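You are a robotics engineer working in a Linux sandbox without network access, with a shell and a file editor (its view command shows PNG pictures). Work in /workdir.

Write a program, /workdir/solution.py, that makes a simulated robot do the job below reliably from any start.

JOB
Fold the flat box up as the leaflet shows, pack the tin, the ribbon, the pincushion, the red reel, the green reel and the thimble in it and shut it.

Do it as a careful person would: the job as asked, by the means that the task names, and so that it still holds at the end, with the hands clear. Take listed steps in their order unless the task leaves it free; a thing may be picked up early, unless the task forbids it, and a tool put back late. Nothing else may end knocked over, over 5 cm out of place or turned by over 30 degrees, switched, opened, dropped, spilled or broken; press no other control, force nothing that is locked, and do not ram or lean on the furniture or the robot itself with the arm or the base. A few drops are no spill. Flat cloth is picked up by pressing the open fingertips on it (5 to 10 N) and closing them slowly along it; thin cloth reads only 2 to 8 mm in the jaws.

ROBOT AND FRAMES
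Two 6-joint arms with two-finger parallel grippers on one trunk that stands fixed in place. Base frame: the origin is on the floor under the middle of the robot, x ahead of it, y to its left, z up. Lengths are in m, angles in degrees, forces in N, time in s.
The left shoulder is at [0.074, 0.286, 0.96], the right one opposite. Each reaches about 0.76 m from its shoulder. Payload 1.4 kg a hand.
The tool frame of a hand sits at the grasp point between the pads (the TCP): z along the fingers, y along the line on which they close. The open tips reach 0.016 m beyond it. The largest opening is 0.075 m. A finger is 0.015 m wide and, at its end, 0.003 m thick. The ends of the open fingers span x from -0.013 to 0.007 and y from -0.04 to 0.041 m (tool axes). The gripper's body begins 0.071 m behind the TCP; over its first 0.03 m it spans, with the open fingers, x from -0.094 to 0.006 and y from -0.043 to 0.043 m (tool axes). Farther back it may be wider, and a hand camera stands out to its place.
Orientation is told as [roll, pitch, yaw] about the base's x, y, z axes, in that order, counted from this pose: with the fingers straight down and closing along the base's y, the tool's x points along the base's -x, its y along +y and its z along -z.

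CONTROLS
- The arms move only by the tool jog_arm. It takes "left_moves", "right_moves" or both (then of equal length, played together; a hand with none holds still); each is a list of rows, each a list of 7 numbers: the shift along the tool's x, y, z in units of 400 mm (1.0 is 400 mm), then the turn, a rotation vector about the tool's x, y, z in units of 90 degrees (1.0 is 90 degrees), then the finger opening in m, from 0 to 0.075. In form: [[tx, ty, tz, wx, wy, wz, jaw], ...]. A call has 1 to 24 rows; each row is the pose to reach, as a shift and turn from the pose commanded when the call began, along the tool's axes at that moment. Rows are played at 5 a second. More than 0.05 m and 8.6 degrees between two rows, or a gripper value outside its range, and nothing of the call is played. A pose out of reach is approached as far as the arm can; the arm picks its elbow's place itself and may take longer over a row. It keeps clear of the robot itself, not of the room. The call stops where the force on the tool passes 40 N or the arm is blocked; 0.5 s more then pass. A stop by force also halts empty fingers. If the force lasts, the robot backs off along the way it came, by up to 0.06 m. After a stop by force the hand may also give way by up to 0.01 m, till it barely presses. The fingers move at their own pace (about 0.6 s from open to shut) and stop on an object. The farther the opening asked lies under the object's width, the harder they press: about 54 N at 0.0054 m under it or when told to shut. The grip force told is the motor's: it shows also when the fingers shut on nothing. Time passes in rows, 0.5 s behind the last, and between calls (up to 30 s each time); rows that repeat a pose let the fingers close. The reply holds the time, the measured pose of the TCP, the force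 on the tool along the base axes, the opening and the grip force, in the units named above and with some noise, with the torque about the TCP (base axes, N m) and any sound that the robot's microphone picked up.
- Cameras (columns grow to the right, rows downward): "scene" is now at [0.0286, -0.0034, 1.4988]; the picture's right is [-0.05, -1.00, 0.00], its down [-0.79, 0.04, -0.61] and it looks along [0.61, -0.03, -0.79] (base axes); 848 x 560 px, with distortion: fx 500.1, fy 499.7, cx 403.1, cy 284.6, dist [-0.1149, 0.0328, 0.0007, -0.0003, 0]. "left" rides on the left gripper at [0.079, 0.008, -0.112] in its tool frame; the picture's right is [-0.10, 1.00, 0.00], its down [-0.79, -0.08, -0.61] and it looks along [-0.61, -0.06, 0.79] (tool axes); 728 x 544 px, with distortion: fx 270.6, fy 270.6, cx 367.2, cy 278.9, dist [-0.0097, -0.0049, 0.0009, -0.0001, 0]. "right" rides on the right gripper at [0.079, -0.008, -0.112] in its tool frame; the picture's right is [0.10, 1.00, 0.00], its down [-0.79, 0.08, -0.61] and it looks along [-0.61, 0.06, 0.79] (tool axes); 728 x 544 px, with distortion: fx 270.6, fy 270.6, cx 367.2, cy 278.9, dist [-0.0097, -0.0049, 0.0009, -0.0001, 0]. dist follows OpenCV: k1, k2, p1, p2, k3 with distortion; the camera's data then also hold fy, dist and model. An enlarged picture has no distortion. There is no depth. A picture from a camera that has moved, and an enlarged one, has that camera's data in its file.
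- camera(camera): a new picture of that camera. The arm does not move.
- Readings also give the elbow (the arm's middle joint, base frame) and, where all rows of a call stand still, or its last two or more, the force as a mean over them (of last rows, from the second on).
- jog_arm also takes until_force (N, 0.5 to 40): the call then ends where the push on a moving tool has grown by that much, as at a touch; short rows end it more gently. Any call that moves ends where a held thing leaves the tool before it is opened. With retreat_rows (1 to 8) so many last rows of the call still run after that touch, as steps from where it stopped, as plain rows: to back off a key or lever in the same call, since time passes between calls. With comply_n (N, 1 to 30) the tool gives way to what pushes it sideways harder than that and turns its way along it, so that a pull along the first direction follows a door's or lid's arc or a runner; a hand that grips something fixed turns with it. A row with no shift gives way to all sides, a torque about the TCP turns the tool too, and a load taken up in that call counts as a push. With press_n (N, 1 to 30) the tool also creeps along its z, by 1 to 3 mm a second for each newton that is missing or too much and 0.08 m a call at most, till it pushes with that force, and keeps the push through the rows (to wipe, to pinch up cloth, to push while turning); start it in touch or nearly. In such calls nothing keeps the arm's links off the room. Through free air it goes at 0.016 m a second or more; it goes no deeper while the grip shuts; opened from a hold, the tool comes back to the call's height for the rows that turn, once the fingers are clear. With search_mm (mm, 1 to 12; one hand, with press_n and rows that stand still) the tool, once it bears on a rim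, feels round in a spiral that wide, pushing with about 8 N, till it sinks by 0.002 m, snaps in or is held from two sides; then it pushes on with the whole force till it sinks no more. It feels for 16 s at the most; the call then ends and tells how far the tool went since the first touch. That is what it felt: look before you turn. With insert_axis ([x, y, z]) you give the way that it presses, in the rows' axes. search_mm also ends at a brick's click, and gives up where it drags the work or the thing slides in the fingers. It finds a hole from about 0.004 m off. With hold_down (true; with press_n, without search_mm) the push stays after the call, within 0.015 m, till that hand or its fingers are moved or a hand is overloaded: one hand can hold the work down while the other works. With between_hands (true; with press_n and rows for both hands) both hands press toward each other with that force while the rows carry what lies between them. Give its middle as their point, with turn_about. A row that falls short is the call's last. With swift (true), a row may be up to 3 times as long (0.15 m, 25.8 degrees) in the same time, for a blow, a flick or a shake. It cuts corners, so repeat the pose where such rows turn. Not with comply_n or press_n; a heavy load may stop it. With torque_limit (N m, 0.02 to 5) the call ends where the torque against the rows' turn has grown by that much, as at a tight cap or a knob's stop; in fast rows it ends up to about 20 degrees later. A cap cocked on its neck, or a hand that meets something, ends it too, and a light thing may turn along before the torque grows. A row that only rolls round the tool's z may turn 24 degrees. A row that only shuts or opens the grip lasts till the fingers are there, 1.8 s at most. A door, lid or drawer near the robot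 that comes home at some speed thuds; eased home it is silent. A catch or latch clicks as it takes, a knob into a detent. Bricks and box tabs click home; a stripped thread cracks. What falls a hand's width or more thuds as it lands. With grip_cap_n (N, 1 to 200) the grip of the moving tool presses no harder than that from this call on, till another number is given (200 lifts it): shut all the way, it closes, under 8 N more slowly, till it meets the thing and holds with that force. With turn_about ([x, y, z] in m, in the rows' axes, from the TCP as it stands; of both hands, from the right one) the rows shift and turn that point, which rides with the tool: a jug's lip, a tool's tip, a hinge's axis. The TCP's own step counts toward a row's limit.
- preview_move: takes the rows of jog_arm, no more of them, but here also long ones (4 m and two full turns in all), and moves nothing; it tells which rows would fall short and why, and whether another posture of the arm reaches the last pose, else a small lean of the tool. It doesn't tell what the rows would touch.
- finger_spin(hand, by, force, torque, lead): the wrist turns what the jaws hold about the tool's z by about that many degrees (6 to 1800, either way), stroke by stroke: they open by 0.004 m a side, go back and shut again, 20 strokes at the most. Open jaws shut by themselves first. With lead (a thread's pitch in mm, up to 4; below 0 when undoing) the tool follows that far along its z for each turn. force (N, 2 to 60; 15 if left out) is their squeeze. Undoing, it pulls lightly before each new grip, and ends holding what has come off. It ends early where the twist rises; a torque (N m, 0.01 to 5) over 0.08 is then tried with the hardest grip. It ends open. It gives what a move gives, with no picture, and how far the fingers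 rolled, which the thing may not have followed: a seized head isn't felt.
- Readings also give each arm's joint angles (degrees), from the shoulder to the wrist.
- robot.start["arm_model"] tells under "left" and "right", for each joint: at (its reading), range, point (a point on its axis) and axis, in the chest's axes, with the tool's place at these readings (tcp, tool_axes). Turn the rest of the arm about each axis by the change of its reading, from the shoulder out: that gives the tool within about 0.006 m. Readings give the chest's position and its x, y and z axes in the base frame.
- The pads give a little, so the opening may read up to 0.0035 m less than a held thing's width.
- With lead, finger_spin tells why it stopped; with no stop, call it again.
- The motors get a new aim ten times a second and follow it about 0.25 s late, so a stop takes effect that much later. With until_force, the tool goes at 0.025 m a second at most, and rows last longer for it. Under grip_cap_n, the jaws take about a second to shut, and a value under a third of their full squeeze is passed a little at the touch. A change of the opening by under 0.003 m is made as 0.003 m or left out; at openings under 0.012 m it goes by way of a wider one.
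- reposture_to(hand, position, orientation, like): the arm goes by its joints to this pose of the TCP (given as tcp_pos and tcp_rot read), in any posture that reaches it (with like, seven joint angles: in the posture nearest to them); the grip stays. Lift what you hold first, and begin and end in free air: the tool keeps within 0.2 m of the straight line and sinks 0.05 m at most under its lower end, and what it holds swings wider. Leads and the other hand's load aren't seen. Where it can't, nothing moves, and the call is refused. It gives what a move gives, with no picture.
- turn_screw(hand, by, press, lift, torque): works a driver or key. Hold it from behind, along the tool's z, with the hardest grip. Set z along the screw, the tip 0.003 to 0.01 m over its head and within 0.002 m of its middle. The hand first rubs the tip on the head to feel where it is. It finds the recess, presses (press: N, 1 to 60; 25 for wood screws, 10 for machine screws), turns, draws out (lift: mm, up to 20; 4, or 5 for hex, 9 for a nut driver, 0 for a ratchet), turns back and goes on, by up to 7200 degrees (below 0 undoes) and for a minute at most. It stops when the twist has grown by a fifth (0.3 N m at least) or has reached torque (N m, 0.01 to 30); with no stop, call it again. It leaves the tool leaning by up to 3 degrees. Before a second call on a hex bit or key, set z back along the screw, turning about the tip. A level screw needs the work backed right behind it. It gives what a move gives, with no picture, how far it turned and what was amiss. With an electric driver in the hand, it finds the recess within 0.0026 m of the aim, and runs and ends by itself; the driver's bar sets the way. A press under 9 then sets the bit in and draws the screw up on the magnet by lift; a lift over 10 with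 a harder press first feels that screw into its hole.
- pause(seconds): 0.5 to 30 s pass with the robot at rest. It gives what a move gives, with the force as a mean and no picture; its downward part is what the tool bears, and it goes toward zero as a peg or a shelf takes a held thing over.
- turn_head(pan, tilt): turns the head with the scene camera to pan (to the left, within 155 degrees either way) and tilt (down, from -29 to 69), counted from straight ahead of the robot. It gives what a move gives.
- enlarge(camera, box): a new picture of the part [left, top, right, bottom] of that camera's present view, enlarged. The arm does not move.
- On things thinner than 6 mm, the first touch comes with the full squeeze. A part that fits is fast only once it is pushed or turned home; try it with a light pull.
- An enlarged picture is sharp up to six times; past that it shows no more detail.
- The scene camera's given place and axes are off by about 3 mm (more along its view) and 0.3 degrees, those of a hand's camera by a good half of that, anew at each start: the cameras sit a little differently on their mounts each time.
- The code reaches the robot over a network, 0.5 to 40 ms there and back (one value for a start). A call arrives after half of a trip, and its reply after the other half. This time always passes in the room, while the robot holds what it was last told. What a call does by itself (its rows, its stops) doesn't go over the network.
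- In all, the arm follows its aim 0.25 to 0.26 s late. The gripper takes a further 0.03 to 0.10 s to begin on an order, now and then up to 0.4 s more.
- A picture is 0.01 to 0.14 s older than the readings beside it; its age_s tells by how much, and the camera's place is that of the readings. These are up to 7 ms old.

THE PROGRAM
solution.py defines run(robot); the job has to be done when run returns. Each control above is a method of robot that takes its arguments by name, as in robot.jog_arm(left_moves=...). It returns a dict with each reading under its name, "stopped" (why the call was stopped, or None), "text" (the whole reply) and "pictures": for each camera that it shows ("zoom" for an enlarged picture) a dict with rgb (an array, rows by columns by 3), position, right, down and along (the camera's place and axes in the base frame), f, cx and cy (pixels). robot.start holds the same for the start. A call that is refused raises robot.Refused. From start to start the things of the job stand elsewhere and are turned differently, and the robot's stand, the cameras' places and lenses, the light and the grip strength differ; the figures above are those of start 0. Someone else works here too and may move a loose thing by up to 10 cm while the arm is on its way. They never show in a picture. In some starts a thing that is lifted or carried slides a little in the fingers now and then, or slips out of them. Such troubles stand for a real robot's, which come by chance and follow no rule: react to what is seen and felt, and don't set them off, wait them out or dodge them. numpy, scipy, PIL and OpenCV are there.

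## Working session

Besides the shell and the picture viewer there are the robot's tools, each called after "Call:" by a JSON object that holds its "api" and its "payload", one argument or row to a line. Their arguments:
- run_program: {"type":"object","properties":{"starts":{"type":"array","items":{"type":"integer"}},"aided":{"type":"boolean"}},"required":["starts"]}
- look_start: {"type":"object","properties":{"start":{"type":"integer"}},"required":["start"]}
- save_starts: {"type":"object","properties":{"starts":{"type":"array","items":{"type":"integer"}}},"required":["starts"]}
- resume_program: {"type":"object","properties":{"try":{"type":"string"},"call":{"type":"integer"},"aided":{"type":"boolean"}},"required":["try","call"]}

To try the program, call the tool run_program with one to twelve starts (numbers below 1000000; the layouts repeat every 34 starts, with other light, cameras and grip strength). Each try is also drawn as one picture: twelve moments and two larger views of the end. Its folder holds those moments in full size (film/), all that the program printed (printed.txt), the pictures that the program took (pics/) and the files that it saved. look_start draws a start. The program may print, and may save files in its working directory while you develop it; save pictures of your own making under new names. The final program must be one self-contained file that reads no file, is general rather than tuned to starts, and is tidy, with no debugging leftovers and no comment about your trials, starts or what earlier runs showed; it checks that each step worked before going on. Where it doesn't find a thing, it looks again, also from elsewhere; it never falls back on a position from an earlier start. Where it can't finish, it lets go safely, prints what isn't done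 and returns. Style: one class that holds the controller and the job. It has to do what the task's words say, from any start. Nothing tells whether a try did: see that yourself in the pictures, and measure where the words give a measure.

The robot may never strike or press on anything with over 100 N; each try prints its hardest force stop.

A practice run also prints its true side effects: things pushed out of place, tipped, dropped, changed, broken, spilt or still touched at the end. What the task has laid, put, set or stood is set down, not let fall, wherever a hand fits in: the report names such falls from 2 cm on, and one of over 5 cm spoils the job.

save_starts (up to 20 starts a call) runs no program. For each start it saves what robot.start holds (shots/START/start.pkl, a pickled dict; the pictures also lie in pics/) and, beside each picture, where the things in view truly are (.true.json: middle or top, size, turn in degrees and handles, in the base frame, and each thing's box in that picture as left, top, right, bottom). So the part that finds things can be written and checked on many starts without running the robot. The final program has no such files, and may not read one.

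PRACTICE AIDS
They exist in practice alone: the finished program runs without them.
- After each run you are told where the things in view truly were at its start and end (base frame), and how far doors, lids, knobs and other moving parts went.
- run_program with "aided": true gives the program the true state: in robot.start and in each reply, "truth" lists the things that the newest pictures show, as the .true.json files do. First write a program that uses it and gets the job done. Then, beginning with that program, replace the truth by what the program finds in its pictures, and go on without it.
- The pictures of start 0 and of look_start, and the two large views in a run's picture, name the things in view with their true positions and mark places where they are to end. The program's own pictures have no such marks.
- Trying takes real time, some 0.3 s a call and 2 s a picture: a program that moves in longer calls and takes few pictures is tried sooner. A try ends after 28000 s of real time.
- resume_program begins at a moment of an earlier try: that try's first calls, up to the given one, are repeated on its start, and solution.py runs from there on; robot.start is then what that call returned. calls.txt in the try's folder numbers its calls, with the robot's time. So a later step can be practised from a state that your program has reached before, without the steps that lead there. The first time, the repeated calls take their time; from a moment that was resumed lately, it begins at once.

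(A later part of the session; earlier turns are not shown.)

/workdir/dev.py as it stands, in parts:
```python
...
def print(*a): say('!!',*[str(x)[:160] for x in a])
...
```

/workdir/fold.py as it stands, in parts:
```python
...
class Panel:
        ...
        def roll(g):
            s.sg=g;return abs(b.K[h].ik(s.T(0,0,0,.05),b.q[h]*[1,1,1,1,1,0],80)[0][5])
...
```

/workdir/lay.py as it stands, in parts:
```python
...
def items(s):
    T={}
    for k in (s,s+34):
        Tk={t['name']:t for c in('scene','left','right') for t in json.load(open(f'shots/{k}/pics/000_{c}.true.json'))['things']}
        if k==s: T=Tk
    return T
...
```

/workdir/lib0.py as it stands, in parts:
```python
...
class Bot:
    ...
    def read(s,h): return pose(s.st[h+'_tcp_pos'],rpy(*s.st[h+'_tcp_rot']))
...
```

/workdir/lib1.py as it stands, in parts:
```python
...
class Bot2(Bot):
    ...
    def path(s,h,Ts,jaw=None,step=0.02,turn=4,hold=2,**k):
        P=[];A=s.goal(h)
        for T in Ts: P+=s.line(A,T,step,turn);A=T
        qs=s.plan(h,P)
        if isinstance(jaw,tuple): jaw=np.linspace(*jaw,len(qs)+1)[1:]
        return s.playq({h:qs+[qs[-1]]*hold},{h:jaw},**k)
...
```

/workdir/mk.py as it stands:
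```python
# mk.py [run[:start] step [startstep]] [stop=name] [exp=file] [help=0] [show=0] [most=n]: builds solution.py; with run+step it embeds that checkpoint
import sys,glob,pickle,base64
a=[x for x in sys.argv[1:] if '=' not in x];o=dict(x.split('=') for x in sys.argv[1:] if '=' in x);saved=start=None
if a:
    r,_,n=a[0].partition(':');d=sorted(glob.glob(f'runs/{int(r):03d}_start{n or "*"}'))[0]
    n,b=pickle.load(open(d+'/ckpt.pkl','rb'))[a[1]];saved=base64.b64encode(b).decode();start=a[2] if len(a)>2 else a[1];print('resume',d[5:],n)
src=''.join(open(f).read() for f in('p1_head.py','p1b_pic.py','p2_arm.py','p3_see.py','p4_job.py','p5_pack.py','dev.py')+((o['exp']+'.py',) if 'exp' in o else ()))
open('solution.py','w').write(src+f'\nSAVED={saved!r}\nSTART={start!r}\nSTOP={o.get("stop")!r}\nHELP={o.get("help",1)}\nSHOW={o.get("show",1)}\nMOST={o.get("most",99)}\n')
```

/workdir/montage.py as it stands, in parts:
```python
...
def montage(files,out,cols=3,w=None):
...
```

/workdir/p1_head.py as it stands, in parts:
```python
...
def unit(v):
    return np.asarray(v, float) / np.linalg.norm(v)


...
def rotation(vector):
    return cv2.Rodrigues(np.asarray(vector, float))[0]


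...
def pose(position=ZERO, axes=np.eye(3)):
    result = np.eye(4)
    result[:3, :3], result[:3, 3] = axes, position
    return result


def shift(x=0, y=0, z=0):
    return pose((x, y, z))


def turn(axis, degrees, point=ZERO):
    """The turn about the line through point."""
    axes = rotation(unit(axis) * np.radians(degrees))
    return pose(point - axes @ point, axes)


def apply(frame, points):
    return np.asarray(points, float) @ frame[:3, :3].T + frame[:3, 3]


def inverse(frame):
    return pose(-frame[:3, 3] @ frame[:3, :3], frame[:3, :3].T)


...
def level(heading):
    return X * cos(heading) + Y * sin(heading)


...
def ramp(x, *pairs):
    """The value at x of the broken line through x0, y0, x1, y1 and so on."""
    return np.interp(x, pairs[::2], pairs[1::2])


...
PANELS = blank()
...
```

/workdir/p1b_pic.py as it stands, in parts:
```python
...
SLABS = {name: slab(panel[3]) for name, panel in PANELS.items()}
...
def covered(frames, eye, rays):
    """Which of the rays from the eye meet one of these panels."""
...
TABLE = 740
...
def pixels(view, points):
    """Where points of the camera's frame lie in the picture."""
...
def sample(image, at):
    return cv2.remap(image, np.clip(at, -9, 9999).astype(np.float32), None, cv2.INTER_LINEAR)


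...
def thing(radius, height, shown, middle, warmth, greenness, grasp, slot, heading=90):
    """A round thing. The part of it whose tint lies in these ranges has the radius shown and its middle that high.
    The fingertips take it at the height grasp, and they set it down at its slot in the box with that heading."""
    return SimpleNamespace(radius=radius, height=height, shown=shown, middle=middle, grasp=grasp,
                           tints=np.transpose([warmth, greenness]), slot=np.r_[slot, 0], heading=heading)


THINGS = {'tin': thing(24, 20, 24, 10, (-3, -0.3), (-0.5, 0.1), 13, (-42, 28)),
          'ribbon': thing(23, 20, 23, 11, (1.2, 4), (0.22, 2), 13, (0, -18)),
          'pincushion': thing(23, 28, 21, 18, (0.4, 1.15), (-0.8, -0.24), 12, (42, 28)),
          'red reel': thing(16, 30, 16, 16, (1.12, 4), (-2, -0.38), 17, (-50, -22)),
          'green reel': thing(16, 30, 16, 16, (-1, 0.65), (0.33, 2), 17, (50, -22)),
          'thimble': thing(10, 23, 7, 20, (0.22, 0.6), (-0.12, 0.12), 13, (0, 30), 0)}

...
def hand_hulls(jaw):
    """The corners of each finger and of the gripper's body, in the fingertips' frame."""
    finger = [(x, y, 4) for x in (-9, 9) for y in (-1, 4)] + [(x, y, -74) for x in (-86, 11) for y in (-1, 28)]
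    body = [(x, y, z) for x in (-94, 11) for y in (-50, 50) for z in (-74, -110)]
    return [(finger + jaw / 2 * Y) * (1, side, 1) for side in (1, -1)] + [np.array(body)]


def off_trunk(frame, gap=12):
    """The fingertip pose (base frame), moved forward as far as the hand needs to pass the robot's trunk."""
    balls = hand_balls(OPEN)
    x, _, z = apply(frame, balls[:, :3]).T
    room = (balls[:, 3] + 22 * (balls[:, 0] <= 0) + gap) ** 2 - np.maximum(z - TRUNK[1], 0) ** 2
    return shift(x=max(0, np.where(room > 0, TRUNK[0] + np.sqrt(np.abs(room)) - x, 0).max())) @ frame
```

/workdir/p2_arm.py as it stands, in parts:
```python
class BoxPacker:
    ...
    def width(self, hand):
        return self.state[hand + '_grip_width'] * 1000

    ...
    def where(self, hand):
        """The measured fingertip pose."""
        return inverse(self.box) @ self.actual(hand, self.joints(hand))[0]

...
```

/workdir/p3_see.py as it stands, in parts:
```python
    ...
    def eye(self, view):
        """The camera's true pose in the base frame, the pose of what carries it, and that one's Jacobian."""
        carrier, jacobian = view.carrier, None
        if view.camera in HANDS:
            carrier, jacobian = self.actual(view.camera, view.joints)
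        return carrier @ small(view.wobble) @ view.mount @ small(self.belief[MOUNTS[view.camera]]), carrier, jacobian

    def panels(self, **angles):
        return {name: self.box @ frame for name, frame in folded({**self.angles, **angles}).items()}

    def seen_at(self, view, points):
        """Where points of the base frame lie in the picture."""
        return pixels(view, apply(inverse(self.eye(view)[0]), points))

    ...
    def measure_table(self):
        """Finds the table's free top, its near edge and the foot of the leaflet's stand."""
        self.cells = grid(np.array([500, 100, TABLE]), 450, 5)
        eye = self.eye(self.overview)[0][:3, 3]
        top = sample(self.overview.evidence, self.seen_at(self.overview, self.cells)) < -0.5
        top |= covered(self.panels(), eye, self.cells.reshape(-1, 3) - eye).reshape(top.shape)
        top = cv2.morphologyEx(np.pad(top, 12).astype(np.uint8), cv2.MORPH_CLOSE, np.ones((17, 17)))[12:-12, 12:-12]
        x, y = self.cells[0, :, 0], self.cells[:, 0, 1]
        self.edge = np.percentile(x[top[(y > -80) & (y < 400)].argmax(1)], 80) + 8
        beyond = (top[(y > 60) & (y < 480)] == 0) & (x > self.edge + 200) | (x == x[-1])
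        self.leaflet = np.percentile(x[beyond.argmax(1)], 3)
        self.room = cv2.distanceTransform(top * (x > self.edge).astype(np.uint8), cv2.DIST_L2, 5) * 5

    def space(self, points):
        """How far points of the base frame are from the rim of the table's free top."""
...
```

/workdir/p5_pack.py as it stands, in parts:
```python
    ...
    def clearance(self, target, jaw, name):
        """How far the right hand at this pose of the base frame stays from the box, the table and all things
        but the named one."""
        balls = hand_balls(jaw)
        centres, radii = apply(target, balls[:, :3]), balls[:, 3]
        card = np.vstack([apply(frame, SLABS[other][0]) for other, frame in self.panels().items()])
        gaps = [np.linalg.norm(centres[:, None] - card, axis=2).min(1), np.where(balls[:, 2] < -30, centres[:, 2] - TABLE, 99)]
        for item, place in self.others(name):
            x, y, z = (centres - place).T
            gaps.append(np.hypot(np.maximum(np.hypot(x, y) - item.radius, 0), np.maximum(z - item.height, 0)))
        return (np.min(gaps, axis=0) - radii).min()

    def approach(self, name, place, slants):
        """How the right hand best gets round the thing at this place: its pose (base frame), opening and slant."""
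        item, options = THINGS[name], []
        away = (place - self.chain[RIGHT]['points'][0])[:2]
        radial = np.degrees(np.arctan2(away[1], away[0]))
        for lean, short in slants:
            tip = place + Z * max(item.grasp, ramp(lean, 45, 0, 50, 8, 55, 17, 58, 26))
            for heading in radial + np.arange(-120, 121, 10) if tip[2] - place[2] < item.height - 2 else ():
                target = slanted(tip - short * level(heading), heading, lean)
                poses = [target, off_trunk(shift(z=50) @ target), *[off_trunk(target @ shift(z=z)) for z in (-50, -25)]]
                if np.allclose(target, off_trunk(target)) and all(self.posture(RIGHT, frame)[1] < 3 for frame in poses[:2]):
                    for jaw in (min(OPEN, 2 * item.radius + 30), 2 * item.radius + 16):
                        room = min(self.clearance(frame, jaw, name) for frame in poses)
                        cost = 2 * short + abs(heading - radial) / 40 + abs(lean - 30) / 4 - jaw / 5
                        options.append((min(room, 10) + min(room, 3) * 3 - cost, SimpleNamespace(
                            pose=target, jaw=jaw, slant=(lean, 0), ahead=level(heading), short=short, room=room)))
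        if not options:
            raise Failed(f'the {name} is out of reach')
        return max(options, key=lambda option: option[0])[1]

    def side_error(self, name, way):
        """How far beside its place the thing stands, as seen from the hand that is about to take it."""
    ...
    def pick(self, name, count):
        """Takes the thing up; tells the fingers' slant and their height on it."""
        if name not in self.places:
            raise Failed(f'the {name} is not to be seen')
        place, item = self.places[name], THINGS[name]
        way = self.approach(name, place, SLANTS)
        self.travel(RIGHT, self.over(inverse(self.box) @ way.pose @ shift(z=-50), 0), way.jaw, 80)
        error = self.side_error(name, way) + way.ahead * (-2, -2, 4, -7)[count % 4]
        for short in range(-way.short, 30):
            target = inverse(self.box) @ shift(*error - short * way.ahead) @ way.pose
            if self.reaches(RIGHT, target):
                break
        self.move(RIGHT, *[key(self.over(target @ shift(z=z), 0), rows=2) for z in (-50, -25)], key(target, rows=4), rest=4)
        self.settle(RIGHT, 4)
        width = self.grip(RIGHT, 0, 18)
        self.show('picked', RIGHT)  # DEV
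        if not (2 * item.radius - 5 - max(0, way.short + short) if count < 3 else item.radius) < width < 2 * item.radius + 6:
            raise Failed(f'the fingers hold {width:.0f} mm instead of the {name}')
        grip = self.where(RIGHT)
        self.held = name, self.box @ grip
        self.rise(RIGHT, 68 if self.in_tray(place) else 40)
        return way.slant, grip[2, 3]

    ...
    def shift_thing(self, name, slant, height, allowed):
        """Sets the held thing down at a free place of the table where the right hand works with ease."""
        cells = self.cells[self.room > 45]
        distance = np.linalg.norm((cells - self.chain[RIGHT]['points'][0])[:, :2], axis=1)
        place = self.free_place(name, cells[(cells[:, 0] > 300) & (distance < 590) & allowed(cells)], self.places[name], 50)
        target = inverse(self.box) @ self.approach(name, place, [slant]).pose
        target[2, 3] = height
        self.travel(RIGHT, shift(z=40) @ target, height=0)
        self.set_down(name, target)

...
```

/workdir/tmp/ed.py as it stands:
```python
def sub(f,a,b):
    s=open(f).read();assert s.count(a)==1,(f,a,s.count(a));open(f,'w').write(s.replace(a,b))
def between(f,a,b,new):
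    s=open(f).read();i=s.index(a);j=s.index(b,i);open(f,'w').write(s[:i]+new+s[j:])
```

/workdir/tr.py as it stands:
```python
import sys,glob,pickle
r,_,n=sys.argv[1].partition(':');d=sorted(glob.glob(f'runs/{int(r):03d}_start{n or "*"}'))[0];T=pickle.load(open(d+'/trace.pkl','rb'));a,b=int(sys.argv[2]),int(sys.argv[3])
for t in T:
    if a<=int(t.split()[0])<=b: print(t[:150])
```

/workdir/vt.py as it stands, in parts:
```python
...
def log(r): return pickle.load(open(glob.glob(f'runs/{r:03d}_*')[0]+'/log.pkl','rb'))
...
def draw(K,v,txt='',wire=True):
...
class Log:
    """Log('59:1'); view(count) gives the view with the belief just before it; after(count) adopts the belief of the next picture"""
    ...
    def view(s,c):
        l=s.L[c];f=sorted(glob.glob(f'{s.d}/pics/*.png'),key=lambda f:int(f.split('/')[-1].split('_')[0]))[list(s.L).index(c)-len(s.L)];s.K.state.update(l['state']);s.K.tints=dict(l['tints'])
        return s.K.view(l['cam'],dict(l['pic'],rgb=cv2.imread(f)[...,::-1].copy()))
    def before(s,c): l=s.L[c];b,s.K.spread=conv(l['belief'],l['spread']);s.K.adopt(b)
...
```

```bash
cd /workdir && grep things runs/068_start83/dev.txt | head -4; grep things runs/068_start72/dev.txt | head -6; grep things runs/068_start70/dev.txt | head -4;  grep -vE '^ >|things' runs/068_start72/dev.txt | cut -c1-200 | sed -n '33,50p'; for s in 82 71; do grep -E 'way|seen|picked' runs/068_start$s/dev.txt | cut -c1-75 | grep -B2 picked | grep -v '^--' | paste - - - | sed 's/  */ /g'; done; cat w.py | head -30
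```

```text
  47 things tin[ 0 -1] rib[ 0 -1] pin[-2  0] red[ 0 -1] gre[0 0] thi[-3  0]
  57 things tin[ 0 -1] rib[ 0 -1] pin[-2  0] red[ 0 -1] gre[ 0 -1] thi[-3  0]
  72 things tin[ 0 -1] rib[ 0 -1] pin[-3  1] red[ 0 -1] gre[ 0 -2] thi[-3 -1]
  87 things tin[ 0 -1] rib[ 0 -1] pin[-3  1] red[ 0 -1] gre[ 1 -1] thi[-3  0]
  47 things tin[0 0] rib[1 0] pin[-2  0] red[ 0 -1] gre[0 1] thi[-1  2]
  75 things tin[0 0] rib[0 0] pin[-3  0] red[ 0 -1] gre[0 0] thi[-5  1]
  78 things tin[0 0] rib[1 1] pin[-3  0] red[ 0 -1] gre[0 0] thi[-5  1]
  93 things tin[0 0] rib[0 0] pin[-3  1] red[ 0 -1] gre[0 0] thi[-5  1]
  110 things tin[0 0] rib[0 1] pin[-3  0] red[0 0] gre[0 0] thi[-4  1]
  120 things tin[0 0] rib[0 0] pin[-3  1] red[ 0 -1] gre[0 0] thi[-5 -1]
  47 things tin[ 0 -3] rib[ 0 -4] pin[-3 -3] red[ 0 -4] gre[ 0 -3] thi[-1 -3]
  79 things tin[ 0 -3] rib[ 0 -4] pin[-3 -3] red[ 0 -3] gre[ 0 -3] thi[-1 -3]
  82 things tin[ 0 -3] rib[ 0 -4] pin[-3 -3] red[ 0 -3] gre[ 0 -4] thi[-1 -3]
  103 things tin[ 0 -3] rib[ 0 -4] pin[-3 -3] red[ 0 -3] gre[ 0 -3] thi[-1 -3]
   way ribbon [ 207. -166.] (1, 0) 0 jaw 75 room 42 head 2
   seen None
   177 picked r(-186,-202,11.3) e(-1,-0,-2) w44.3 f(1,0,-0) box(-1,1,1 y-0 t0)
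!! packing the ribbon: the ribbon is out of reach
   190 set r(-191,-205,11.4) e(-5,-3,0) w44.3 f(0,-0,11) box(-1,1,1 y-0 t0)
!! packing the ribbon: the ribbon is out of reach
!! packing the ribbon: the ribbon is out of reach
!! packing the ribbon: the ribbon is out of reach
!! packing the ribbon did not work
# x 212 t237
 way ribbon [ 647. -191.] (30, 0) 0 jaw 75 room 39 head 11	 seen [1.1 0.8]	 60 picked r(-501,91,15.2) e(0,-1,2) w45.5 f(-2,-0,2) box(2,-0,1 y0 t0)
 way pincushion [ 544. -110.] (30, 0) 0 jaw 75 room 34 head 21	 seen [-1.1 -2. ]	 88 picked r(-370,100,13.1) e(2,-3,1) w43.2 f(-5,-2,1) box(2,-0,1 y0 t0)
 way thimble [ 516. -221.] (30, 0) 0 jaw 50 room 39 head 10	 seen [-13.3 -3.4]	 116 picked r(-425,203,12.5) e(0,-1,-0) w15.9 f(-5,-1,2) box(2,-0,1 y0 t0
 way tin [ 292. -185.] (30, 0) 0 jaw 75 room 39 head 56	 seen [-3.5 1. ]	 144 picked r(-233,330,9.7) e(0,2,-3) w46.5 f(-3,-1,1) box(2,-0,1 y0 t0)
 way green reel [323. 53.] (30, 0) 0 jaw 62 room 43 head 53	 seen [2.3 2.9]	 57 picked r(-231,-32,17.4) e(2,3,0) w31.1 f(-2,-3,2) box(-1,1,1 y0 t0)
 way ribbon [683. -72.] (40, 0) 0 jaw 75 room 35 head 20	 seen [8.3 3.8]	 90 picked r(-67,-379,11.0) e(-2,-3,-2) w44.0 f(-9,-3,0) box(-1,1,1 y0 t0
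 way thimble [486. -80.] (30, 0) 0 jaw 50 room 35 head 27	 seen [-9.4 -5.8]	 120 picked r(-210,-244,13.2) e(1,-1,0) w15.7 f(-2,-1,1) box(-1,1,1 y0 t0
 way pincushion [394. -74.] (30, 0) 0 jaw 75 room 27 head 34	 seen [-0.1 -2.2]	 148 picked r(-273,-175,10.6) e(0,1,-1) w43.1 f(-3,-1,2) box(-1,1,1 y0 t0
 way red reel [312. -73.] (30, 0) 0 jaw 62 room 25 head 42	 seen [0.3 3. ]	 176 picked r(-327,-116,16.4) e(2,-2,-1) w31.2 f(-2,-3,2) box(-1,1,1 y0 t
 way green reel [ 285. -132.] (30, 0) 0 jaw 62 room 43 head 57	 seen [-0.6 3.7]	 204 picked r(-390,-138,15.8) e(1,-1,-1) w31.2 f(-3,-2,1) box(-1,1,1 y0 t
# w.py run[:start] cols width count... [-n no overlay] [-b belief before]: pictures of a try with the model drawn in
exec(open('vt.py').read())
G=Log(sys.argv[1]);O=[]
for a in sys.argv[4:]:
    if a[0]=='-': continue
    c=int(a.split('@')[0]);c=min(k for k in G.L if k>=c);v=G.view(c);last=min([k for k in G.L if k>=c and('survey' in G.L[k] or 'glance' in G.L[k])] or [c])
    G.before(c) if '-b' in sys.argv or last>c+2 else G.after(last)
    im=draw(G.K,v,f'{c} {v.camera}','-n' not in sys.argv)
    if '@' in a: x,y,r=map(int,a.split('@')[1].split(','));im=im[max(0,y-r*3//4):y+r*3//4,max(0,x-r):x+r]
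    h,w=im.shape[:2];k=min(728/w,544/h);im=cv2.resize(im,None,fx=k,fy=k,interpolation=cv2.INTER_AREA if k<1 else cv2.INTER_CUBIC);T=np.zeros((544,728,3),np.uint8);T[:im.shape[0],:im.shape[1]]=im[:544,:728];O.append(T)
montage(O,'tmp/m1.png',int(sys.argv[2]),int(sys.argv[3]))
```

```bash
cd /workdir && ls runs/068_start83/pics | sed -n '1,200p' | grep png | tr '\n' ' ' | cut -c1-900
```

```text
000_left.png 000_right.png 000_scene.png 009_scene.png 010_zoom.png 014_left.png 020_left.png 024_left.png 030_left.png 036_right.png 040_right.png 043_right.png 047_right.png 053_scene.png 056_zoom.png 062_right.png 068_zoom.png 074_right.png 080_right.png 086_zoom.png 092_right.png 098_right.png 104_zoom.png 110_right.png 116_right.png 121_zoom.png 127_right.png 133_right.png 139_zoom.png 144_right.png 150_right.png 156_zoom.png 161_right.png 167_right.png 172_zoom.png 178_right.png 184_right.png 189_zoom.png 195_right.png 200_right.png 206_zoom.png 211_right.png 217_right.png 222_zoom.png 
```

```bash
cd /workdir && python3 w.py 68:83 3 1500 64 67 94 -n >/dev/null; cp tmp/m1.png tmp/a.png; python3 w.py 68:72 3 1500 84 88 130 -n > /dev/null; python3 -c "
import cv2,numpy as np
a=cv2.imread('tmp/a.png');b=cv2.imread('tmp/m1.png');cv2.imwrite('tmp/m1.png',np.vstack([a,b]));print(a.shape)"; cat vt.py | head -40
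```

```text
(1120, 4500, 3)
# offline vision test helpers
import pickle,glob,json,time,sys
exec(''.join(open(f).read() for f in('p1_head.py','p1b_pic.py','p2_arm.py','p3_see.py','p4_job.py','p5_pack.py')))
from montage import montage
np.set_printoptions(precision=1,suppress=True,linewidth=200,legacy='1.25')
class R0:
    def __init__(s,n): s.start=pickle.load(open(f'shots/{n}/start.pkl','rb'))
def packer(n): return BoxPacker(R0(n))
def log(r): return pickle.load(open(glob.glob(f'runs/{r:03d}_*')[0]+'/log.pkl','rb'))
def lview(K,l):
    K.state.update(l['state']);return K.view(l['cam'],l['pic'])
def draw(K,v,txt='',wire=True):
    im=np.clip(255*(v.rgb[...,::-1]/255.)**.75*1.1,0,255).astype(np.uint8).copy();E=inverse(K.eye(v)[0])
    if wire:
        for n,F in K.panels().items():
            o=np.c_[PANELS[n][3],np.full(len(PANELS[n][3]),1.5)];P=apply(E@F,o)
            if P[:,2].min()>20: cv2.polylines(im,[np.round(pixels(v,P)*16).astype(np.int32)],True,(255,255,255),1,cv2.LINE_AA,4)
    if hasattr(v,'debug'):
        at,keep,miss=v.debug;m=np.full(len(at),99.);m[keep]=miss
        for u,e in zip(at,m):
            if np.abs(u).max()<3000: cv2.circle(im,tuple(np.round(u*16).astype(int).tolist()),24,(0,255,0) if abs(e)<1.5 else (0,0,255) if e<99 else (255,0,255),-1,cv2.LINE_AA,4)
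    cv2.putText(im,txt,(5,28),0,.9,(0,255,255),2);return im
NAMES={'right side':'far side','left side':'near side','back wall':'back','front wall':'front','wall top':'top','inner wall':'inner','lid':'lid','lid flap':'flap','right lid wing':'far wing','left lid wing':'near wing'}
NAMES.update({f'{a} {e} ear':f'{b} {e} ear' for a,b in(('right','far'),('left','near')) for e in('back','front')})
def truth(T):
    T={t['name']:t for t in T or []};b=T.get('flat box')
    return (np.r_[np.multiply(b['centre'][:2],1000),b['yaw']] if b else None),{NAMES[n[9:]]:t['now'] for n,t in T.items() if 'now' in t}
def log2(r,n): return pickle.load(open(f'runs/{r:03d}_start{n}/log.pkl','rb'))

def rd(r):
    r,_,n=str(r).partition(':');return sorted(glob.glob(f'runs/{int(r):03d}_start{n or "*"}'))[0]
def conv(b,S):
    if len(b)==len(DOUBT): return b.copy(),S.copy()
    i=np.r_[18:30,0:18,42:len(DOUBT)];B=np.zeros(len(DOUBT));B[i]=b;C=np.eye(len(DOUBT))*1e-4;C[np.ix_(i,i)]=S;return B,C
class Log:
    """Log('59:1'); view(count) gives the view with the belief just before it; after(count) adopts the belief of the next picture"""
    def __init__(s,r):
        s.d=rd(r);s.L={l['count']:l for l in pickle.load(open(s.d+'/log.pkl','rb'))}
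        import zlib;ck=pickle.load(open(s.d+'/ckpt.pkl','rb'));s.K=packer(19);s.K.__dict__.update(pickle.loads(zlib.decompress(list(ck.values())[-1][1])));s.before(min(s.L))
    def view(s,c):
```

View /workdir/tmp/m1.png

```text
read_image /workdir/tmp/m1.png failed: ret.returncode=1, ret.stderr=b'convert: the picture is 4500x2240 pixels; each side may be at most 4096\n'
```

```bash
cd /workdir && python3 -c "
import cv2
a=cv2.imread('tmp/m1.png');cv2.imwrite('tmp/m1.png',cv2.resize(a,(1500,746),interpolation=cv2.INTER_AREA))"
```

```text
(no output)
```

View /workdir/tmp/m1.png

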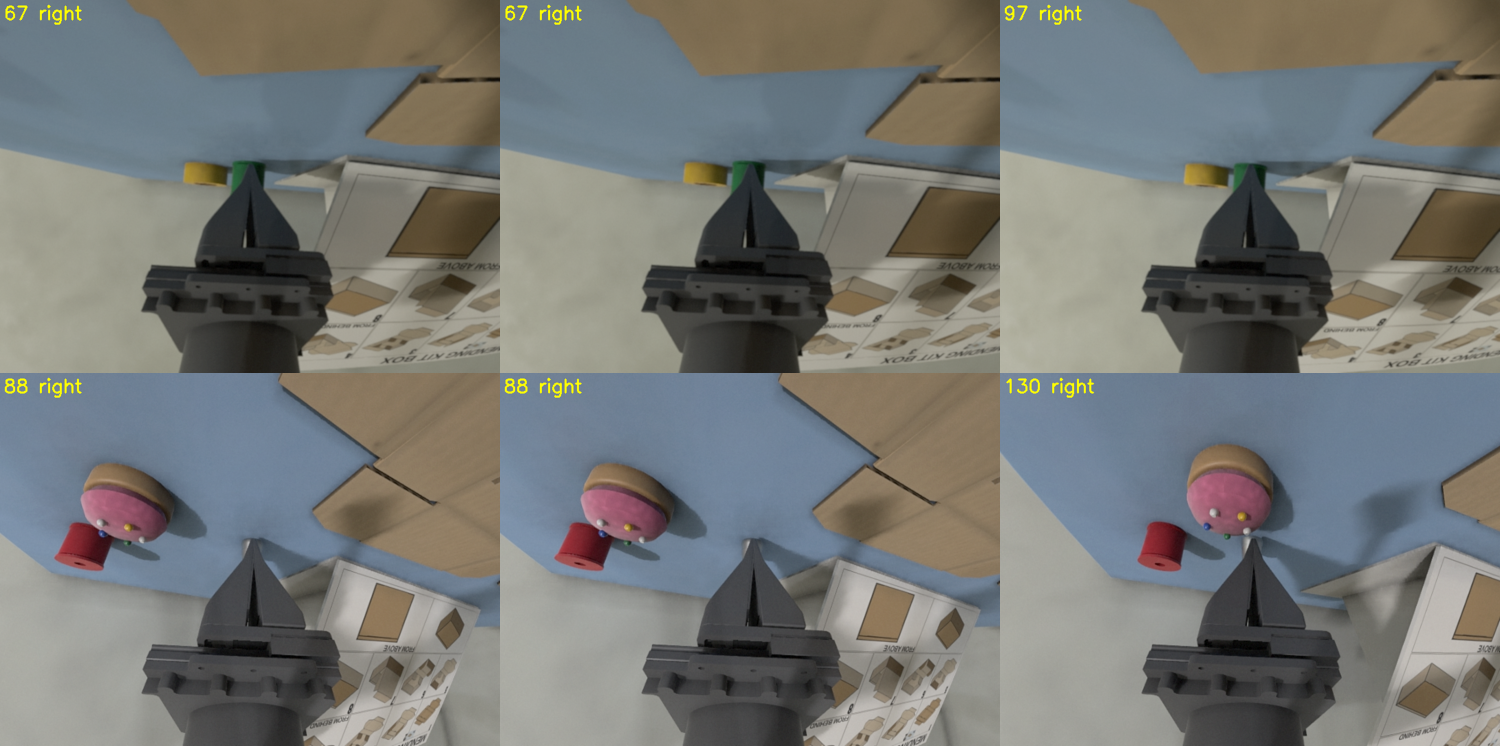

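```bash
cd /workdir && cat > tmp/ov.py <<'E'
# ov.py cols width run:start:count@x,y,r ... : true things drawn with the believed camera
import sys;exec(open('vt.py').read())
O=[];Ls={}
for a in sys.argv[3:]:
    a,_,crop=a.partition('@');r,n,c=a.split(':');G=Ls.setdefault(r+n,None) or Log(r+':'+n);Ls[r+n]=G
    c=min(k for k in G.L if k>=int(c));v=G.view(c);G.before(c);K=G.K;im=draw(K,v,'',False);k=4
    x,y,r=map(int,(crop or '364,240,120').split(','));x0,y0=x-r,y-r*3//4
    im=cv2.resize(im[y0:y+r*3//4,x0:x+r],None,fx=k,fy=k,interpolation=cv2.INTER_CUBIC)
    def line(P,col): cv2.polylines(im,[np.round(((K.seen_at(v,P)-(x0,y0))+.5)*k-.5).astype(np.int32)],True,col,1,cv2.LINE_AA)
    for t in G.L[c]['truth']:
        if t['name'] in THINGS:
            it=THINGS[t['name']];p=np.multiply(t['centre'],1000);p[2]=740
            for z in(0,it.height): line(np.array([p+it.radius*level(a)+z*Z for a in range(0,360,15)]),(0,255,255))
    for n,F in K.panels().items():
        P=apply(F,np.c_[PANELS[n][3],np.full(len(PANELS[n][3]),3)])
        if apply(inverse(K.eye(v)[0]),P)[:,2].min()>20: line(P,(255,255,255))
    T=K.eye(v)[1];w=K.width(v.camera)/2
    for s in(-1,1): line(apply(T,[(7.5,s*w,3),(-7.5,s*w,3),(-7.5,s*(w+3),3),(7.5,s*(w+3),3)]),(0,0,255))
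    cv2.putText(im,a,(5,28),0,.9,(0,255,255),2);O.append(cv2.resize(im,(728,544),interpolation=cv2.INTER_AREA))
montage(O,'tmp/m1.png',int(sys.argv[1]),int(sys.argv[2]))
E
python3 -c "
import pickle
for n in(83,72):print([l['count'] for l in pickle.load(open(f'runs/068_start{n}/log.pkl','rb')) if l['cam']=='right'])"; python3 tmp/ov.py 3 520 68:83:88@380,220,150 68:83:97@380,220,150 68:70:86@380,220,150 68:72:81@330,220,150 68:72:88@330,220,150 68:68:108@380,220,150
```

```text
[30, 33, 36, 39, 52, 62, 67, 77, 82, 92, 97, 107, 112, 122, 127, 137, 142, 152, 157, 167, 172, 182, 187]
[30, 33, 36, 39, 52, 57, 64, 83, 88, 98, 103, 115, 125, 130, 140, 145, 152, 168, 177, 190]
```

View /workdir/tmp/m1.png

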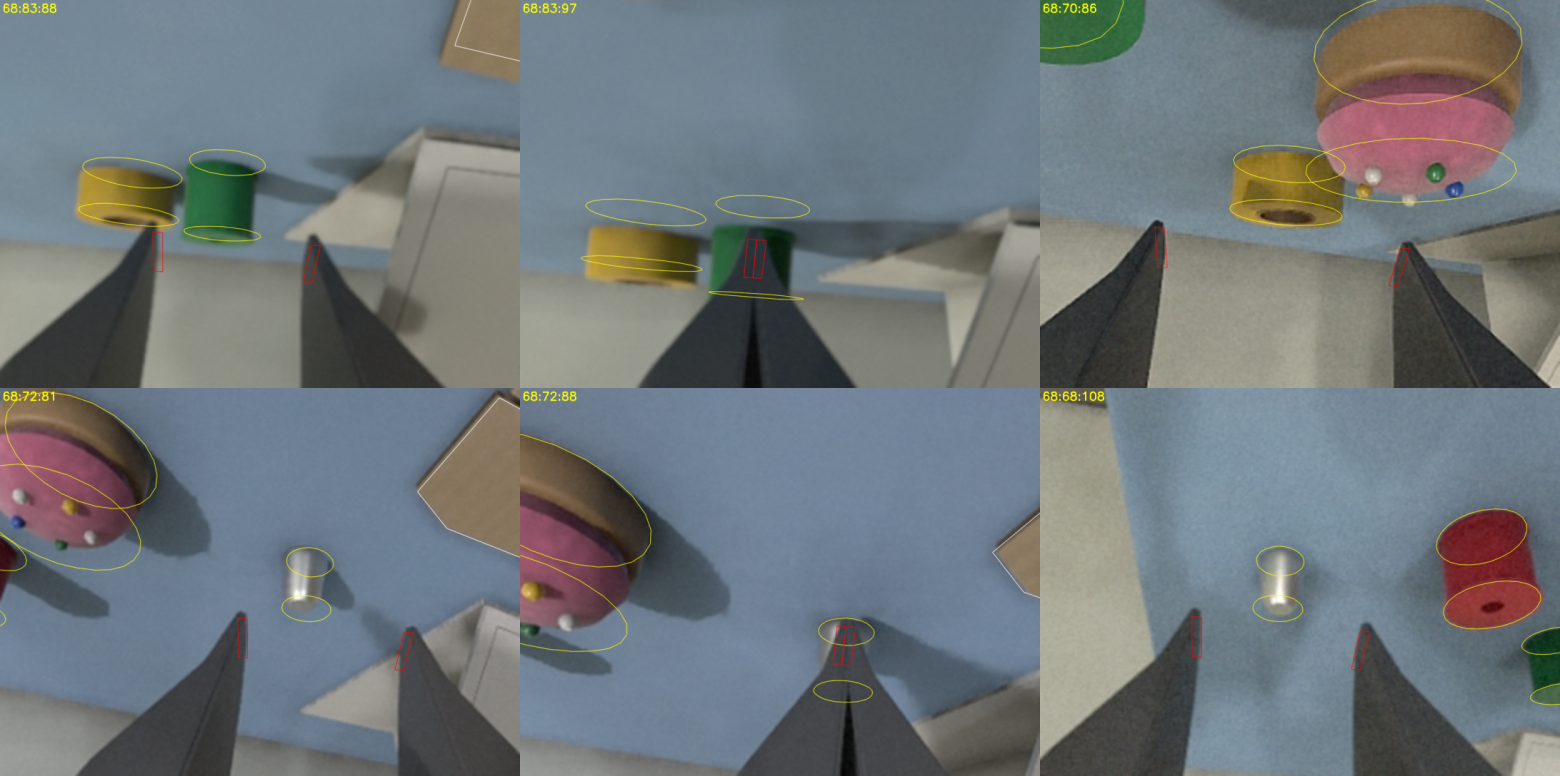

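```bash
cd /workdir && python3 tr.py 68:83 89 98 | cut -c1-150; python3 tmp/ov.py 3 520 68:83:92@364,272,362 68:83:97@364,272,362 68:83:67@364,272,362 68:70:113@364,272,362 68:68:60@364,272,362 68:70:59@364,272,362
```

```text
89 j r(165,-180,57.1) e(-7,5,-7) w47.7 f(-4,-3,1) q[ 37 64 56 14 115 32]
91 j r(169,-179,47.2) e(-4,6,-2) w47.7 f(-0,1,2) q[ 37 65 56 11 115 32]
94 j r(201,-196,20.5) e(-1,1,4) w47.7 f(-9,-6,2) q[ 34 77 40 15 114 29]
96 j r(202,-196,20.3) e(0,1,3) w0.0 f(-6,-4,2) q[ 34 77 39 15 114 30]
```

View /workdir/tmp/m1.png

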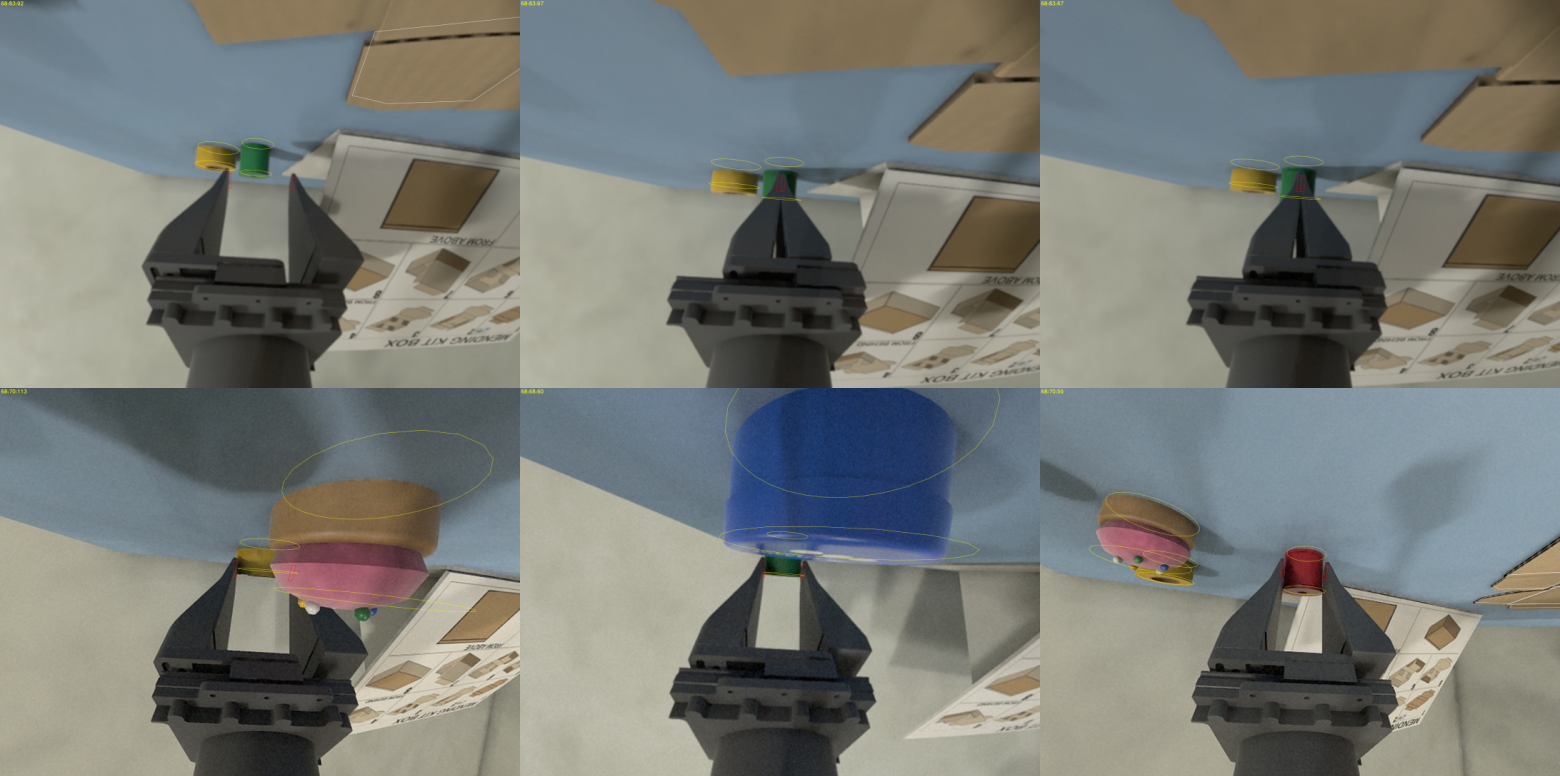

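```bash
cd /workdir && python3 -c "
import pickle
L={l['count']:l for l in pickle.load(open('runs/068_start83/log.pkl','rb'))}
for t in L[97]['truth'][:3]:print(t)
print(L[97]['pic']);print(L[92]['pic']['position'],L[97]['state']['right_tcp_pos'],L[97]['state']['right_tcp_rot'],L[97]['state']['right_joint angles'],L[97]['state']['right_moment'],L[92]['state']['right_moment'])
"
```

```text
{'name': 'flat box', 'centre': [0.41, 0.162, 0.741], 'size': [0.173, 0.133, 0.003], 'yaw': 17.0, 'tilt': 0, 'foot_top_z': [0.74, 0.743]}
{'name': 'tin', 'centre': [0.518, -0.154, 0.75], 'size': [0.048, 0.048, 0.02], 'yaw': -128.0, 'tilt': 0, 'foot_top_z': [0.74, 0.76]}
{'name': 'flat box inside', 'top': [0.409, 0.163, 0.743], 'size': [0.146, 0.096], 'yaw': 17.0}
{'position': array([0.5051, 0.0377, 0.7831]), 'right': array([-0.0181,  0.9983,  0.0565]), 'down': array([-0.0058, -0.0566,  0.9983]), 'along': array([0.9998, 0.0179, 0.0068]), 'f': 270.6, 'cx': 367.2, 'cy': 278.9, 'fy': 270.6, 'dist': array([-0.0097, -0.0049,  0.0009, -0.0001,  0.    ]), 'model': 'radial', 'age_s': 0.033}
[0.469  0.0446 0.8117] [0.6431, 0.0412, 0.7791] [12.3, -51.7, -12.1] [34.5, 77.2, 0.0, 39.2, 15.2, 114.2, 29.5] [0.05, -0.05, -0.04] [-0.03, 0.1, 0.08]
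```

```bash
cd /workdir && cat > tmp/pnp.py <<'E'
# true hand pose from the true things and box in right-hand pictures
import sys;exec(open('vt.py').read())
from scipy.optimize import least_squares
def solve(G,c):
    v=G.view(c);G.before(c);K=G.K;T={t['name']:t for t in G.L[c]['truth']}
    E0,C,_=K.eye(v);M=inverse(C)@E0;rings=[]
    for n,it in THINGS.items():
        if n in T and n not in('thimble',):
            p=np.multiply(T[n]['centre'],1000);p[2]=740;h=11 if n=='pincushion' else it.height
            rings.append((np.array([p+it.radius*level(a)+z*Z for a in range(0,360,8) for z in(0,h)]),n))
    b=T.get('flat box');pts=[]
    if b:
        B=shift(b['centre'][0]*1000,b['centre'][1]*1000,740)@turn(Z,b['yaw'])
    notab=cv2.GaussianBlur(np.clip(np.abs(v.tint).sum(2)/.5,0,1).astype(np.float32),(0,0),.7)
    hand=np.zeros(notab.shape,np.uint8)
    for k in hand_hulls(K.width('right')): cv2.fillConvexPoly(hand,cv2.convexHull(pixels(v,apply(inverse(v.mount),k)).astype(np.int32)),1)
    x=np.zeros(6)
    def cam(x): return pose(C[:3,3]+x[:3],rotation(np.radians(x[3:]))@C[:3,:3])@M
    for span in(30,20,12,8,5,4):
        E=cam(x);P=[];N=[]
        for R,n in rings:
            q=apply(inverse(E),R)
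            if q[:,2].min()<25: continue
            u=pixels(v,q);i=cv2.convexHull(u.astype(np.float32),returnPoints=False)[:,0]
            for a,bb in zip(i,np.roll(i,1)):
                d=u[bb]-u[a];L=np.linalg.norm(d)
                for s in np.arange(.5,max(1,L/3))/max(1,L/3):
                    nn=np.array([d[1],-d[0]])/max(L,1e-6);nn*=np.sign(nn@(u[a]-u.mean(0)));P.append(R[a]+s*(R[bb]-R[a]));N.append(nn)
        if b:
            fr={n:B for n in PANELS}
            for n in PANELS:
                Q=apply(B,SLABS[n][0]);q=apply(inverse(E),Q);D=SLABS[n][1]@B[:3,:3].T;nn=np.cross(D,Q-E[:3,3]);nn/=np.linalg.norm(nn,axis=1)[:,None]
                a,bb=[covered(fr,E[:3,3],Q+s*nn-E[:3,3]) for s in(.3,-.3)];nn[a]*=-1;k=(a!=bb)&(q[:,2]>15)&~covered(fr,E[:3,3],Q+3*nn-E[:3,3])
                for p,m in zip(Q[k],nn[k]): d=np.diff(pixels(v,apply(inverse(E),[p,p+.1*m])),axis=0)[0];P.append(p);N.append(d/np.linalg.norm(d))
        P=np.array(P);N=np.array(N);u=pixels(v,apply(inverse(E),P));st=np.arange(-span-3,span+3.1,.5)
        at=u[:,None]+st[None,:,None]*N[:,None];g=sample(notab,at);ev=sample(v.evidence,at)
        s=(g[:,4:-8]-g[:,8:-4])*(ev[:,12:]<-.5);ok=(s.max(1)>.35)&(sample(hand,u[None])[0]==0)&(u>5).all(1)&(u<(720,540)).all(1)
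        tg=u+st[6:-6][s.argmax(1)][:,None]*N
        f=lambda y:np.r_[((pixels(v,apply(inverse(cam(y)),P[ok]))-tg[ok])*N[ok]).sum(1),y/[30,30,30,6,6,6]]
        r=least_squares(f,x,loss='soft_l1',f_scale=span/6);x=r.x
    J=r.jac;sd=np.sqrt(np.diag(np.linalg.inv(J.T@J)))*2
    a=unit(C[:3,2]*(1,1,0));lat=np.cross(Z,a);q=np.degrees(v.joints)
    print('%s:%d lean %2.0f reach %3.0f z%3.0f q'%(G.d[-2:],c,np.degrees(np.arccos(-C[2,2])),np.linalg.norm((C[:3,3]-K.chain['right']['points'][0])[:2]),C[2,3]-740),q[1:5].round().astype(int),'along %5.1f lat %5.1f z %5.1f pitch %4.1f'%(x[:3]@a,x[:3]@lat,x[2],x[3:]@lat),'n',ok.sum(),'sd %.0f'%sd[:3].max())
for a in sys.argv[1:]:
    r,n,cs=a.split(':');G=Log(r+':'+n)
    for c in cs.split(','): solve(G,min(k for k in G.L if k>=int(c)))
E
python3 tmp/pnp.py 68:83:52,62,67,92,97 68:70:53,59,68,86,105,113,120,134,141 68:68:52,60,67,80,88,95 68:71:83,90
```

```text
83:52 lean 30 reach 593 z 62 q [56 62 27 87] along  -5.9 lat   5.1 z  -0.4 pitch -1.5 n 221 sd 1
83:62 lean 50 reach 651 z 48 q [ 63  60   9 115] along  -4.4 lat   3.0 z   0.0 pitch  0.6 n 158 sd 1
83:67 lean 50 reach 683 z 21 q [ 75  42  14 114] along -14.1 lat   2.7 z  -5.0 pitch  0.9 n 107 sd 0
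83:92 lean 50 reach 658 z 47 q [ 65  56  11 115] along  -8.7 lat   1.9 z   0.5 pitch  1.8 n 152 sd 1
83:97 lean 50 reach 687 z 20 q [ 77  39  15 114] along -17.7 lat   1.9 z  -5.2 pitch  1.8 n 103 sd 2
70:59 lean 40 reach 656 z 17 q [73 45 20 93] along  -0.3 lat   1.1 z  -1.7 pitch  0.4 n 207 sd 0
70:59 lean 40 reach 656 z 17 q [73 45 20 93] along  -0.3 lat   1.1 z  -1.7 pitch  0.4 n 207 sd 0
70:68 lean 39 reach 584 z 15 q [54 82  2 93] along   1.3 lat   1.4 z   0.6 pitch -0.0 n 246 sd 0
70:87 lean 50 reach 672 z 45 q [65 60  2 93] along  -2.6 lat  -1.9 z  -0.5 pitch  0.1 n 306 sd 0
70:108 lean 54 reach 681 z 41 q [66 63 -6 93] along  -1.2 lat   0.2 z  -1.3 pitch  0.1 n 114 sd 0
70:113 lean 55 reach 726 z 22 q [84 31  7 93] along  -7.8 lat   3.4 z  -4.9 pitch  0.6 n 155 sd 1
70:120 lean 54 reach 517 z 17 q [ 42 119 -37 104] along   1.0 lat  -0.4 z   1.2 pitch  0.0 n 102 sd 2
70:136 lean 30 reach 589 z 57 q [58 60 29 93] along  -1.4 lat   0.7 z  -1.5 pitch -0.3 n 397 sd 0
70:141 lean 30 reach 612 z 15 q [69 49 29 93] along  -1.8 lat   0.5 z  -1.2 pitch -0.6 n 455 sd 0
68:55 lean 57 reach 684 z 47 q [ 66  63  -7 102] along  -3.5 lat  -0.8 z  -2.6 pitch  2.4 n 160 sd 1
68:60 lean 58 reach 727 z 29 q [ 83  34   4 101] along   0.9 lat   0.5 z -15.6 pitch -4.7 n 15 sd 59
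68:67 lean 56 reach 584 z 30 q [ 50 101 -28 102] along   2.2 lat   1.6 z   0.0 pitch  0.2 n 175 sd 1
68:83 lean 30 reach 602 z 59 q [62 52 34 91] along  -1.4 lat  -1.3 z  -2.0 pitch -0.5 n 288 sd 0
68:88 lean 30 reach 622 z 16 q [73 40 35 91] along  -1.8 lat  -0.9 z  -1.9 pitch -0.2 n 292 sd 0
68:95 lean 29 reach 490 z 14 q [43 99  7 91] along   1.4 lat  -1.0 z   0.2 pitch -0.3 n 426 sd 0
71:83 lean 40 reach 629 z 54 q [61 59 18 93] along  -1.5 lat  -0.6 z  -0.8 pitch  1.1 n 266 sd 0
71:90 lean 40 reach 661 z 11 q [76 38 24 93] along  -2.0 lat  -0.5 z  -2.0 pitch  0.8 n 200 sd 1
```

```bash
cd /workdir && python3 - <<'E'
import sys;sys.path.insert(0,'tmp')
from ed import *
sub('p1b_pic.py',"thing(23, 28, 21, 18,","thing(23, 28, 21, 14,")
sub('p1b_pic.py',"thing(10, 23, 7, 20,","thing(9, 23, 7, 16,")
sub('p3_see.py',"""np.uint8), cv2.DIST_L2, 5) * 5
""","""np.uint8), cv2.DIST_L2, 5) * 5
        self.easel = self.cells[(self.room == 0) & (np.abs(x - self.leaflet - 75) < 80) & (y[:, None] > -20)][::3]
""")
sub('p5_pack.py','''stays from the box, the table and all things
        but the named one."""''','''stays from the box, the table, the leaflet
        and all things but the named one."""''')
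sub('p5_pack.py',"""np.where(balls[:, 2] < -30, centres[:, 2] - TABLE, 99)]
""","""np.where(balls[:, 2] < -30, centres[:, 2] - TABLE, 99)]
        feet = centres - np.outer(centres[:, 2] - TABLE, (0.25, 0, 1))
        gaps.append(np.linalg.norm(feet[:, None] - self.easel, axis=2).min(1, initial=99) - 10 * (balls[:, 2] < -60))
""")
sub('p5_pack.py',"np.allclose(target, off_trunk(target))","np.allclose(target, off_trunk(target, 0))")
sub('p5_pack.py',"""        error = self.side_error(name, way) + way.ahead * (-2, -2, 4, -7)[count % 4]
""","""        beyond = ramp(way.slant[0], 20, 1, 40, 4, 50, 12) + (0, 0, 7, -6)[count % 4]     # leaning fingers hold behind their tips
        error = self.side_error(name, way) + way.ahead * beyond
""")
sub('p5_pack.py',"for short in range(-way.short, 30):","for short in range(-way.short, 40):")
sub('p5_pack.py',"max(0, way.short + short) if count","max(0, way.short + short - beyond / 2) if count")
sub('p5_pack.py',"(distance < 590) & allowed","(distance < ramp(slant[0], 0, 450, 30, 590)) & allowed")
E
grep -n "expected = " p3_see.py; sed -n '/def pick/,/def set_down/p' p5_pack.py; python3 mk.py help=0 most=6 exp=e4 stop=x; for a in "15 edge=243 leaflet=610" "4 edge=198 leaflet=535"; do python3 dry.py $a -v | grep -v '^ >' | cut -c1-150; done
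```

```text
250:            expected = item.shown * (np.pi * item.shown - 4 * (item.height - item.middle) * np.hypot(*slant[:2]) / slant[2])
    def pick(self, name, count):
        """Takes the thing up; tells the fingers' slant and their height on it."""
        if name not in self.places:
            raise Failed(f'the {name} is not to be seen')
        place, item = self.places[name], THINGS[name]
        way = self.approach(name, place, SLANTS)
        self.travel(RIGHT, self.over(inverse(self.box) @ way.pose @ shift(z=-50), 0), way.jaw, 80)
        beyond = ramp(way.slant[0], 20, 1, 40, 4, 50, 12) + (0, 0, 7, -6)[count % 4]     # leaning fingers hold behind their tips
        error = self.side_error(name, way) + way.ahead * beyond
        for short in range(-way.short, 40):
            target = inverse(self.box) @ shift(*error - short * way.ahead) @ way.pose
            if self.reaches(RIGHT, target):
                break
        self.move(RIGHT, *[key(self.over(target @ shift(z=z), 0), rows=2) for z in (-50, -25)], key(target, rows=4), rest=4)
        self.settle(RIGHT, 4)
        width = self.grip(RIGHT, 0, 18)
        self.show('picked', RIGHT)  # DEV
        if not (2 * item.radius - 5 - max(0, way.short + short - beyond / 2) if count < 3 else item.radius) < width < 2 * item.radius + 6:
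            raise Failed(f'the fingers hold {width:.0f} mm instead of the {name}')
        grip = self.where(RIGHT)
        self.held = name, self.box @ grip
        self.rise(RIGHT, 68 if self.in_tray(place) else 40)
        return way.slant, grip[2, 3]

    def set_down(self, name, target):
  bear   
  room   !! leaf -12@40r:pick<succeeds
  picks  low 10 !! item -6@68rrib:grip<pick leaf -64@66r:pick<succeeds
x done | 0 troubles, 133 calls 18 s
   restate r(-64,-334,198.3) e(-0,-1,-0) w75.0 f(1,0,-0)
  edge 243 leaflet 610 far 390 near 390 [ 0.   0.   0.   0.   0.   0.  -0.   0.7  0.7 -0.1  0.  -0.   0.   0.7  0.7 -0.1 -0.  -0. ] None
   way green reel [590.  17.] (30, 0) 0 jaw 62 room 11 head 41
  move green reel [590.  17. 740.] [580. -25. 740.]
   way green reel [580. -25.] (30, 0) 0 jaw 62 room 28 head 28
   way ribbon [695. -11.] (50, 0) 0 jaw 75 room 10 head 34
  move ribbon [695. -11. 740.] [ 615. -110.  740.]
   way ribbon [ 615. -110.] (50, 0) 0 jaw 75 room 10 head 19
   way pincushion [496. -76.] (30, 0) 0 jaw 75 room 11 head 37
  move pincushion [496. -76. 740.] [490. -60. 740.]
   way pincushion [490. -60.] (30, 0) 0 jaw 75 room 18 head 29
   way thimble [ 413. -196.] (30, 0) 0 jaw 48 room 29 head 16
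  move thimble [ 413. -196.  740.] [ 415. -195.  740.]
   way thimble [ 415. -195.] (30, 0) 0 jaw 48 room 29 head 16
  bear   
  room   !! cplate -6@40r28[ 172 -258  818]:pick<succeeds
  picks  !! cplate -1@114r18[ 200 -130  843]:pick<succeeds item -6@68rthi:grip<pick
x done | 0 troubles, 133 calls 14 s
   restate r(-95,-389,197.3) e(-0,-0,0) w75.1 f(-1,-1,-1)
  edge 198 leaflet 535 far 350 near 390 [ 0.   0.   0.   0.   0.   0.  -0.   0.7  0.7 -0.1  0.  -0.   0.   0.7  0.7 -0.1 -0.  -0. ] None
   way thimble [ 291. -164.] (30, 0) 0 jaw 48 room 20 head 40
  move thimble [ 291. -164.  740.] [565. -70. 740.]
   way thimble [565. -70.] (30, 0) 0 jaw 48 room 21 head 24
  move thimble [565. -70. 740.] [565. -70. 740.]
   way pincushion [ 558. -152.] (30, 0) 0 jaw 75 room 32 head 17
  move pincushion [ 558. -152.  740.] [ 550. -155.  740.]
   way pincushion [ 550. -155.] (30, 0) 0 jaw 75 room 38 head 16
   way ribbon [ 207. -166.] (1, 0) 0 jaw 75 room 42 head 12
  move ribbon [ 207. -166.  740.] [ 305. -180.  740.]
   way ribbon [ 305. -180.] (1, 0) 0 jaw 75 room 13 head -4
```

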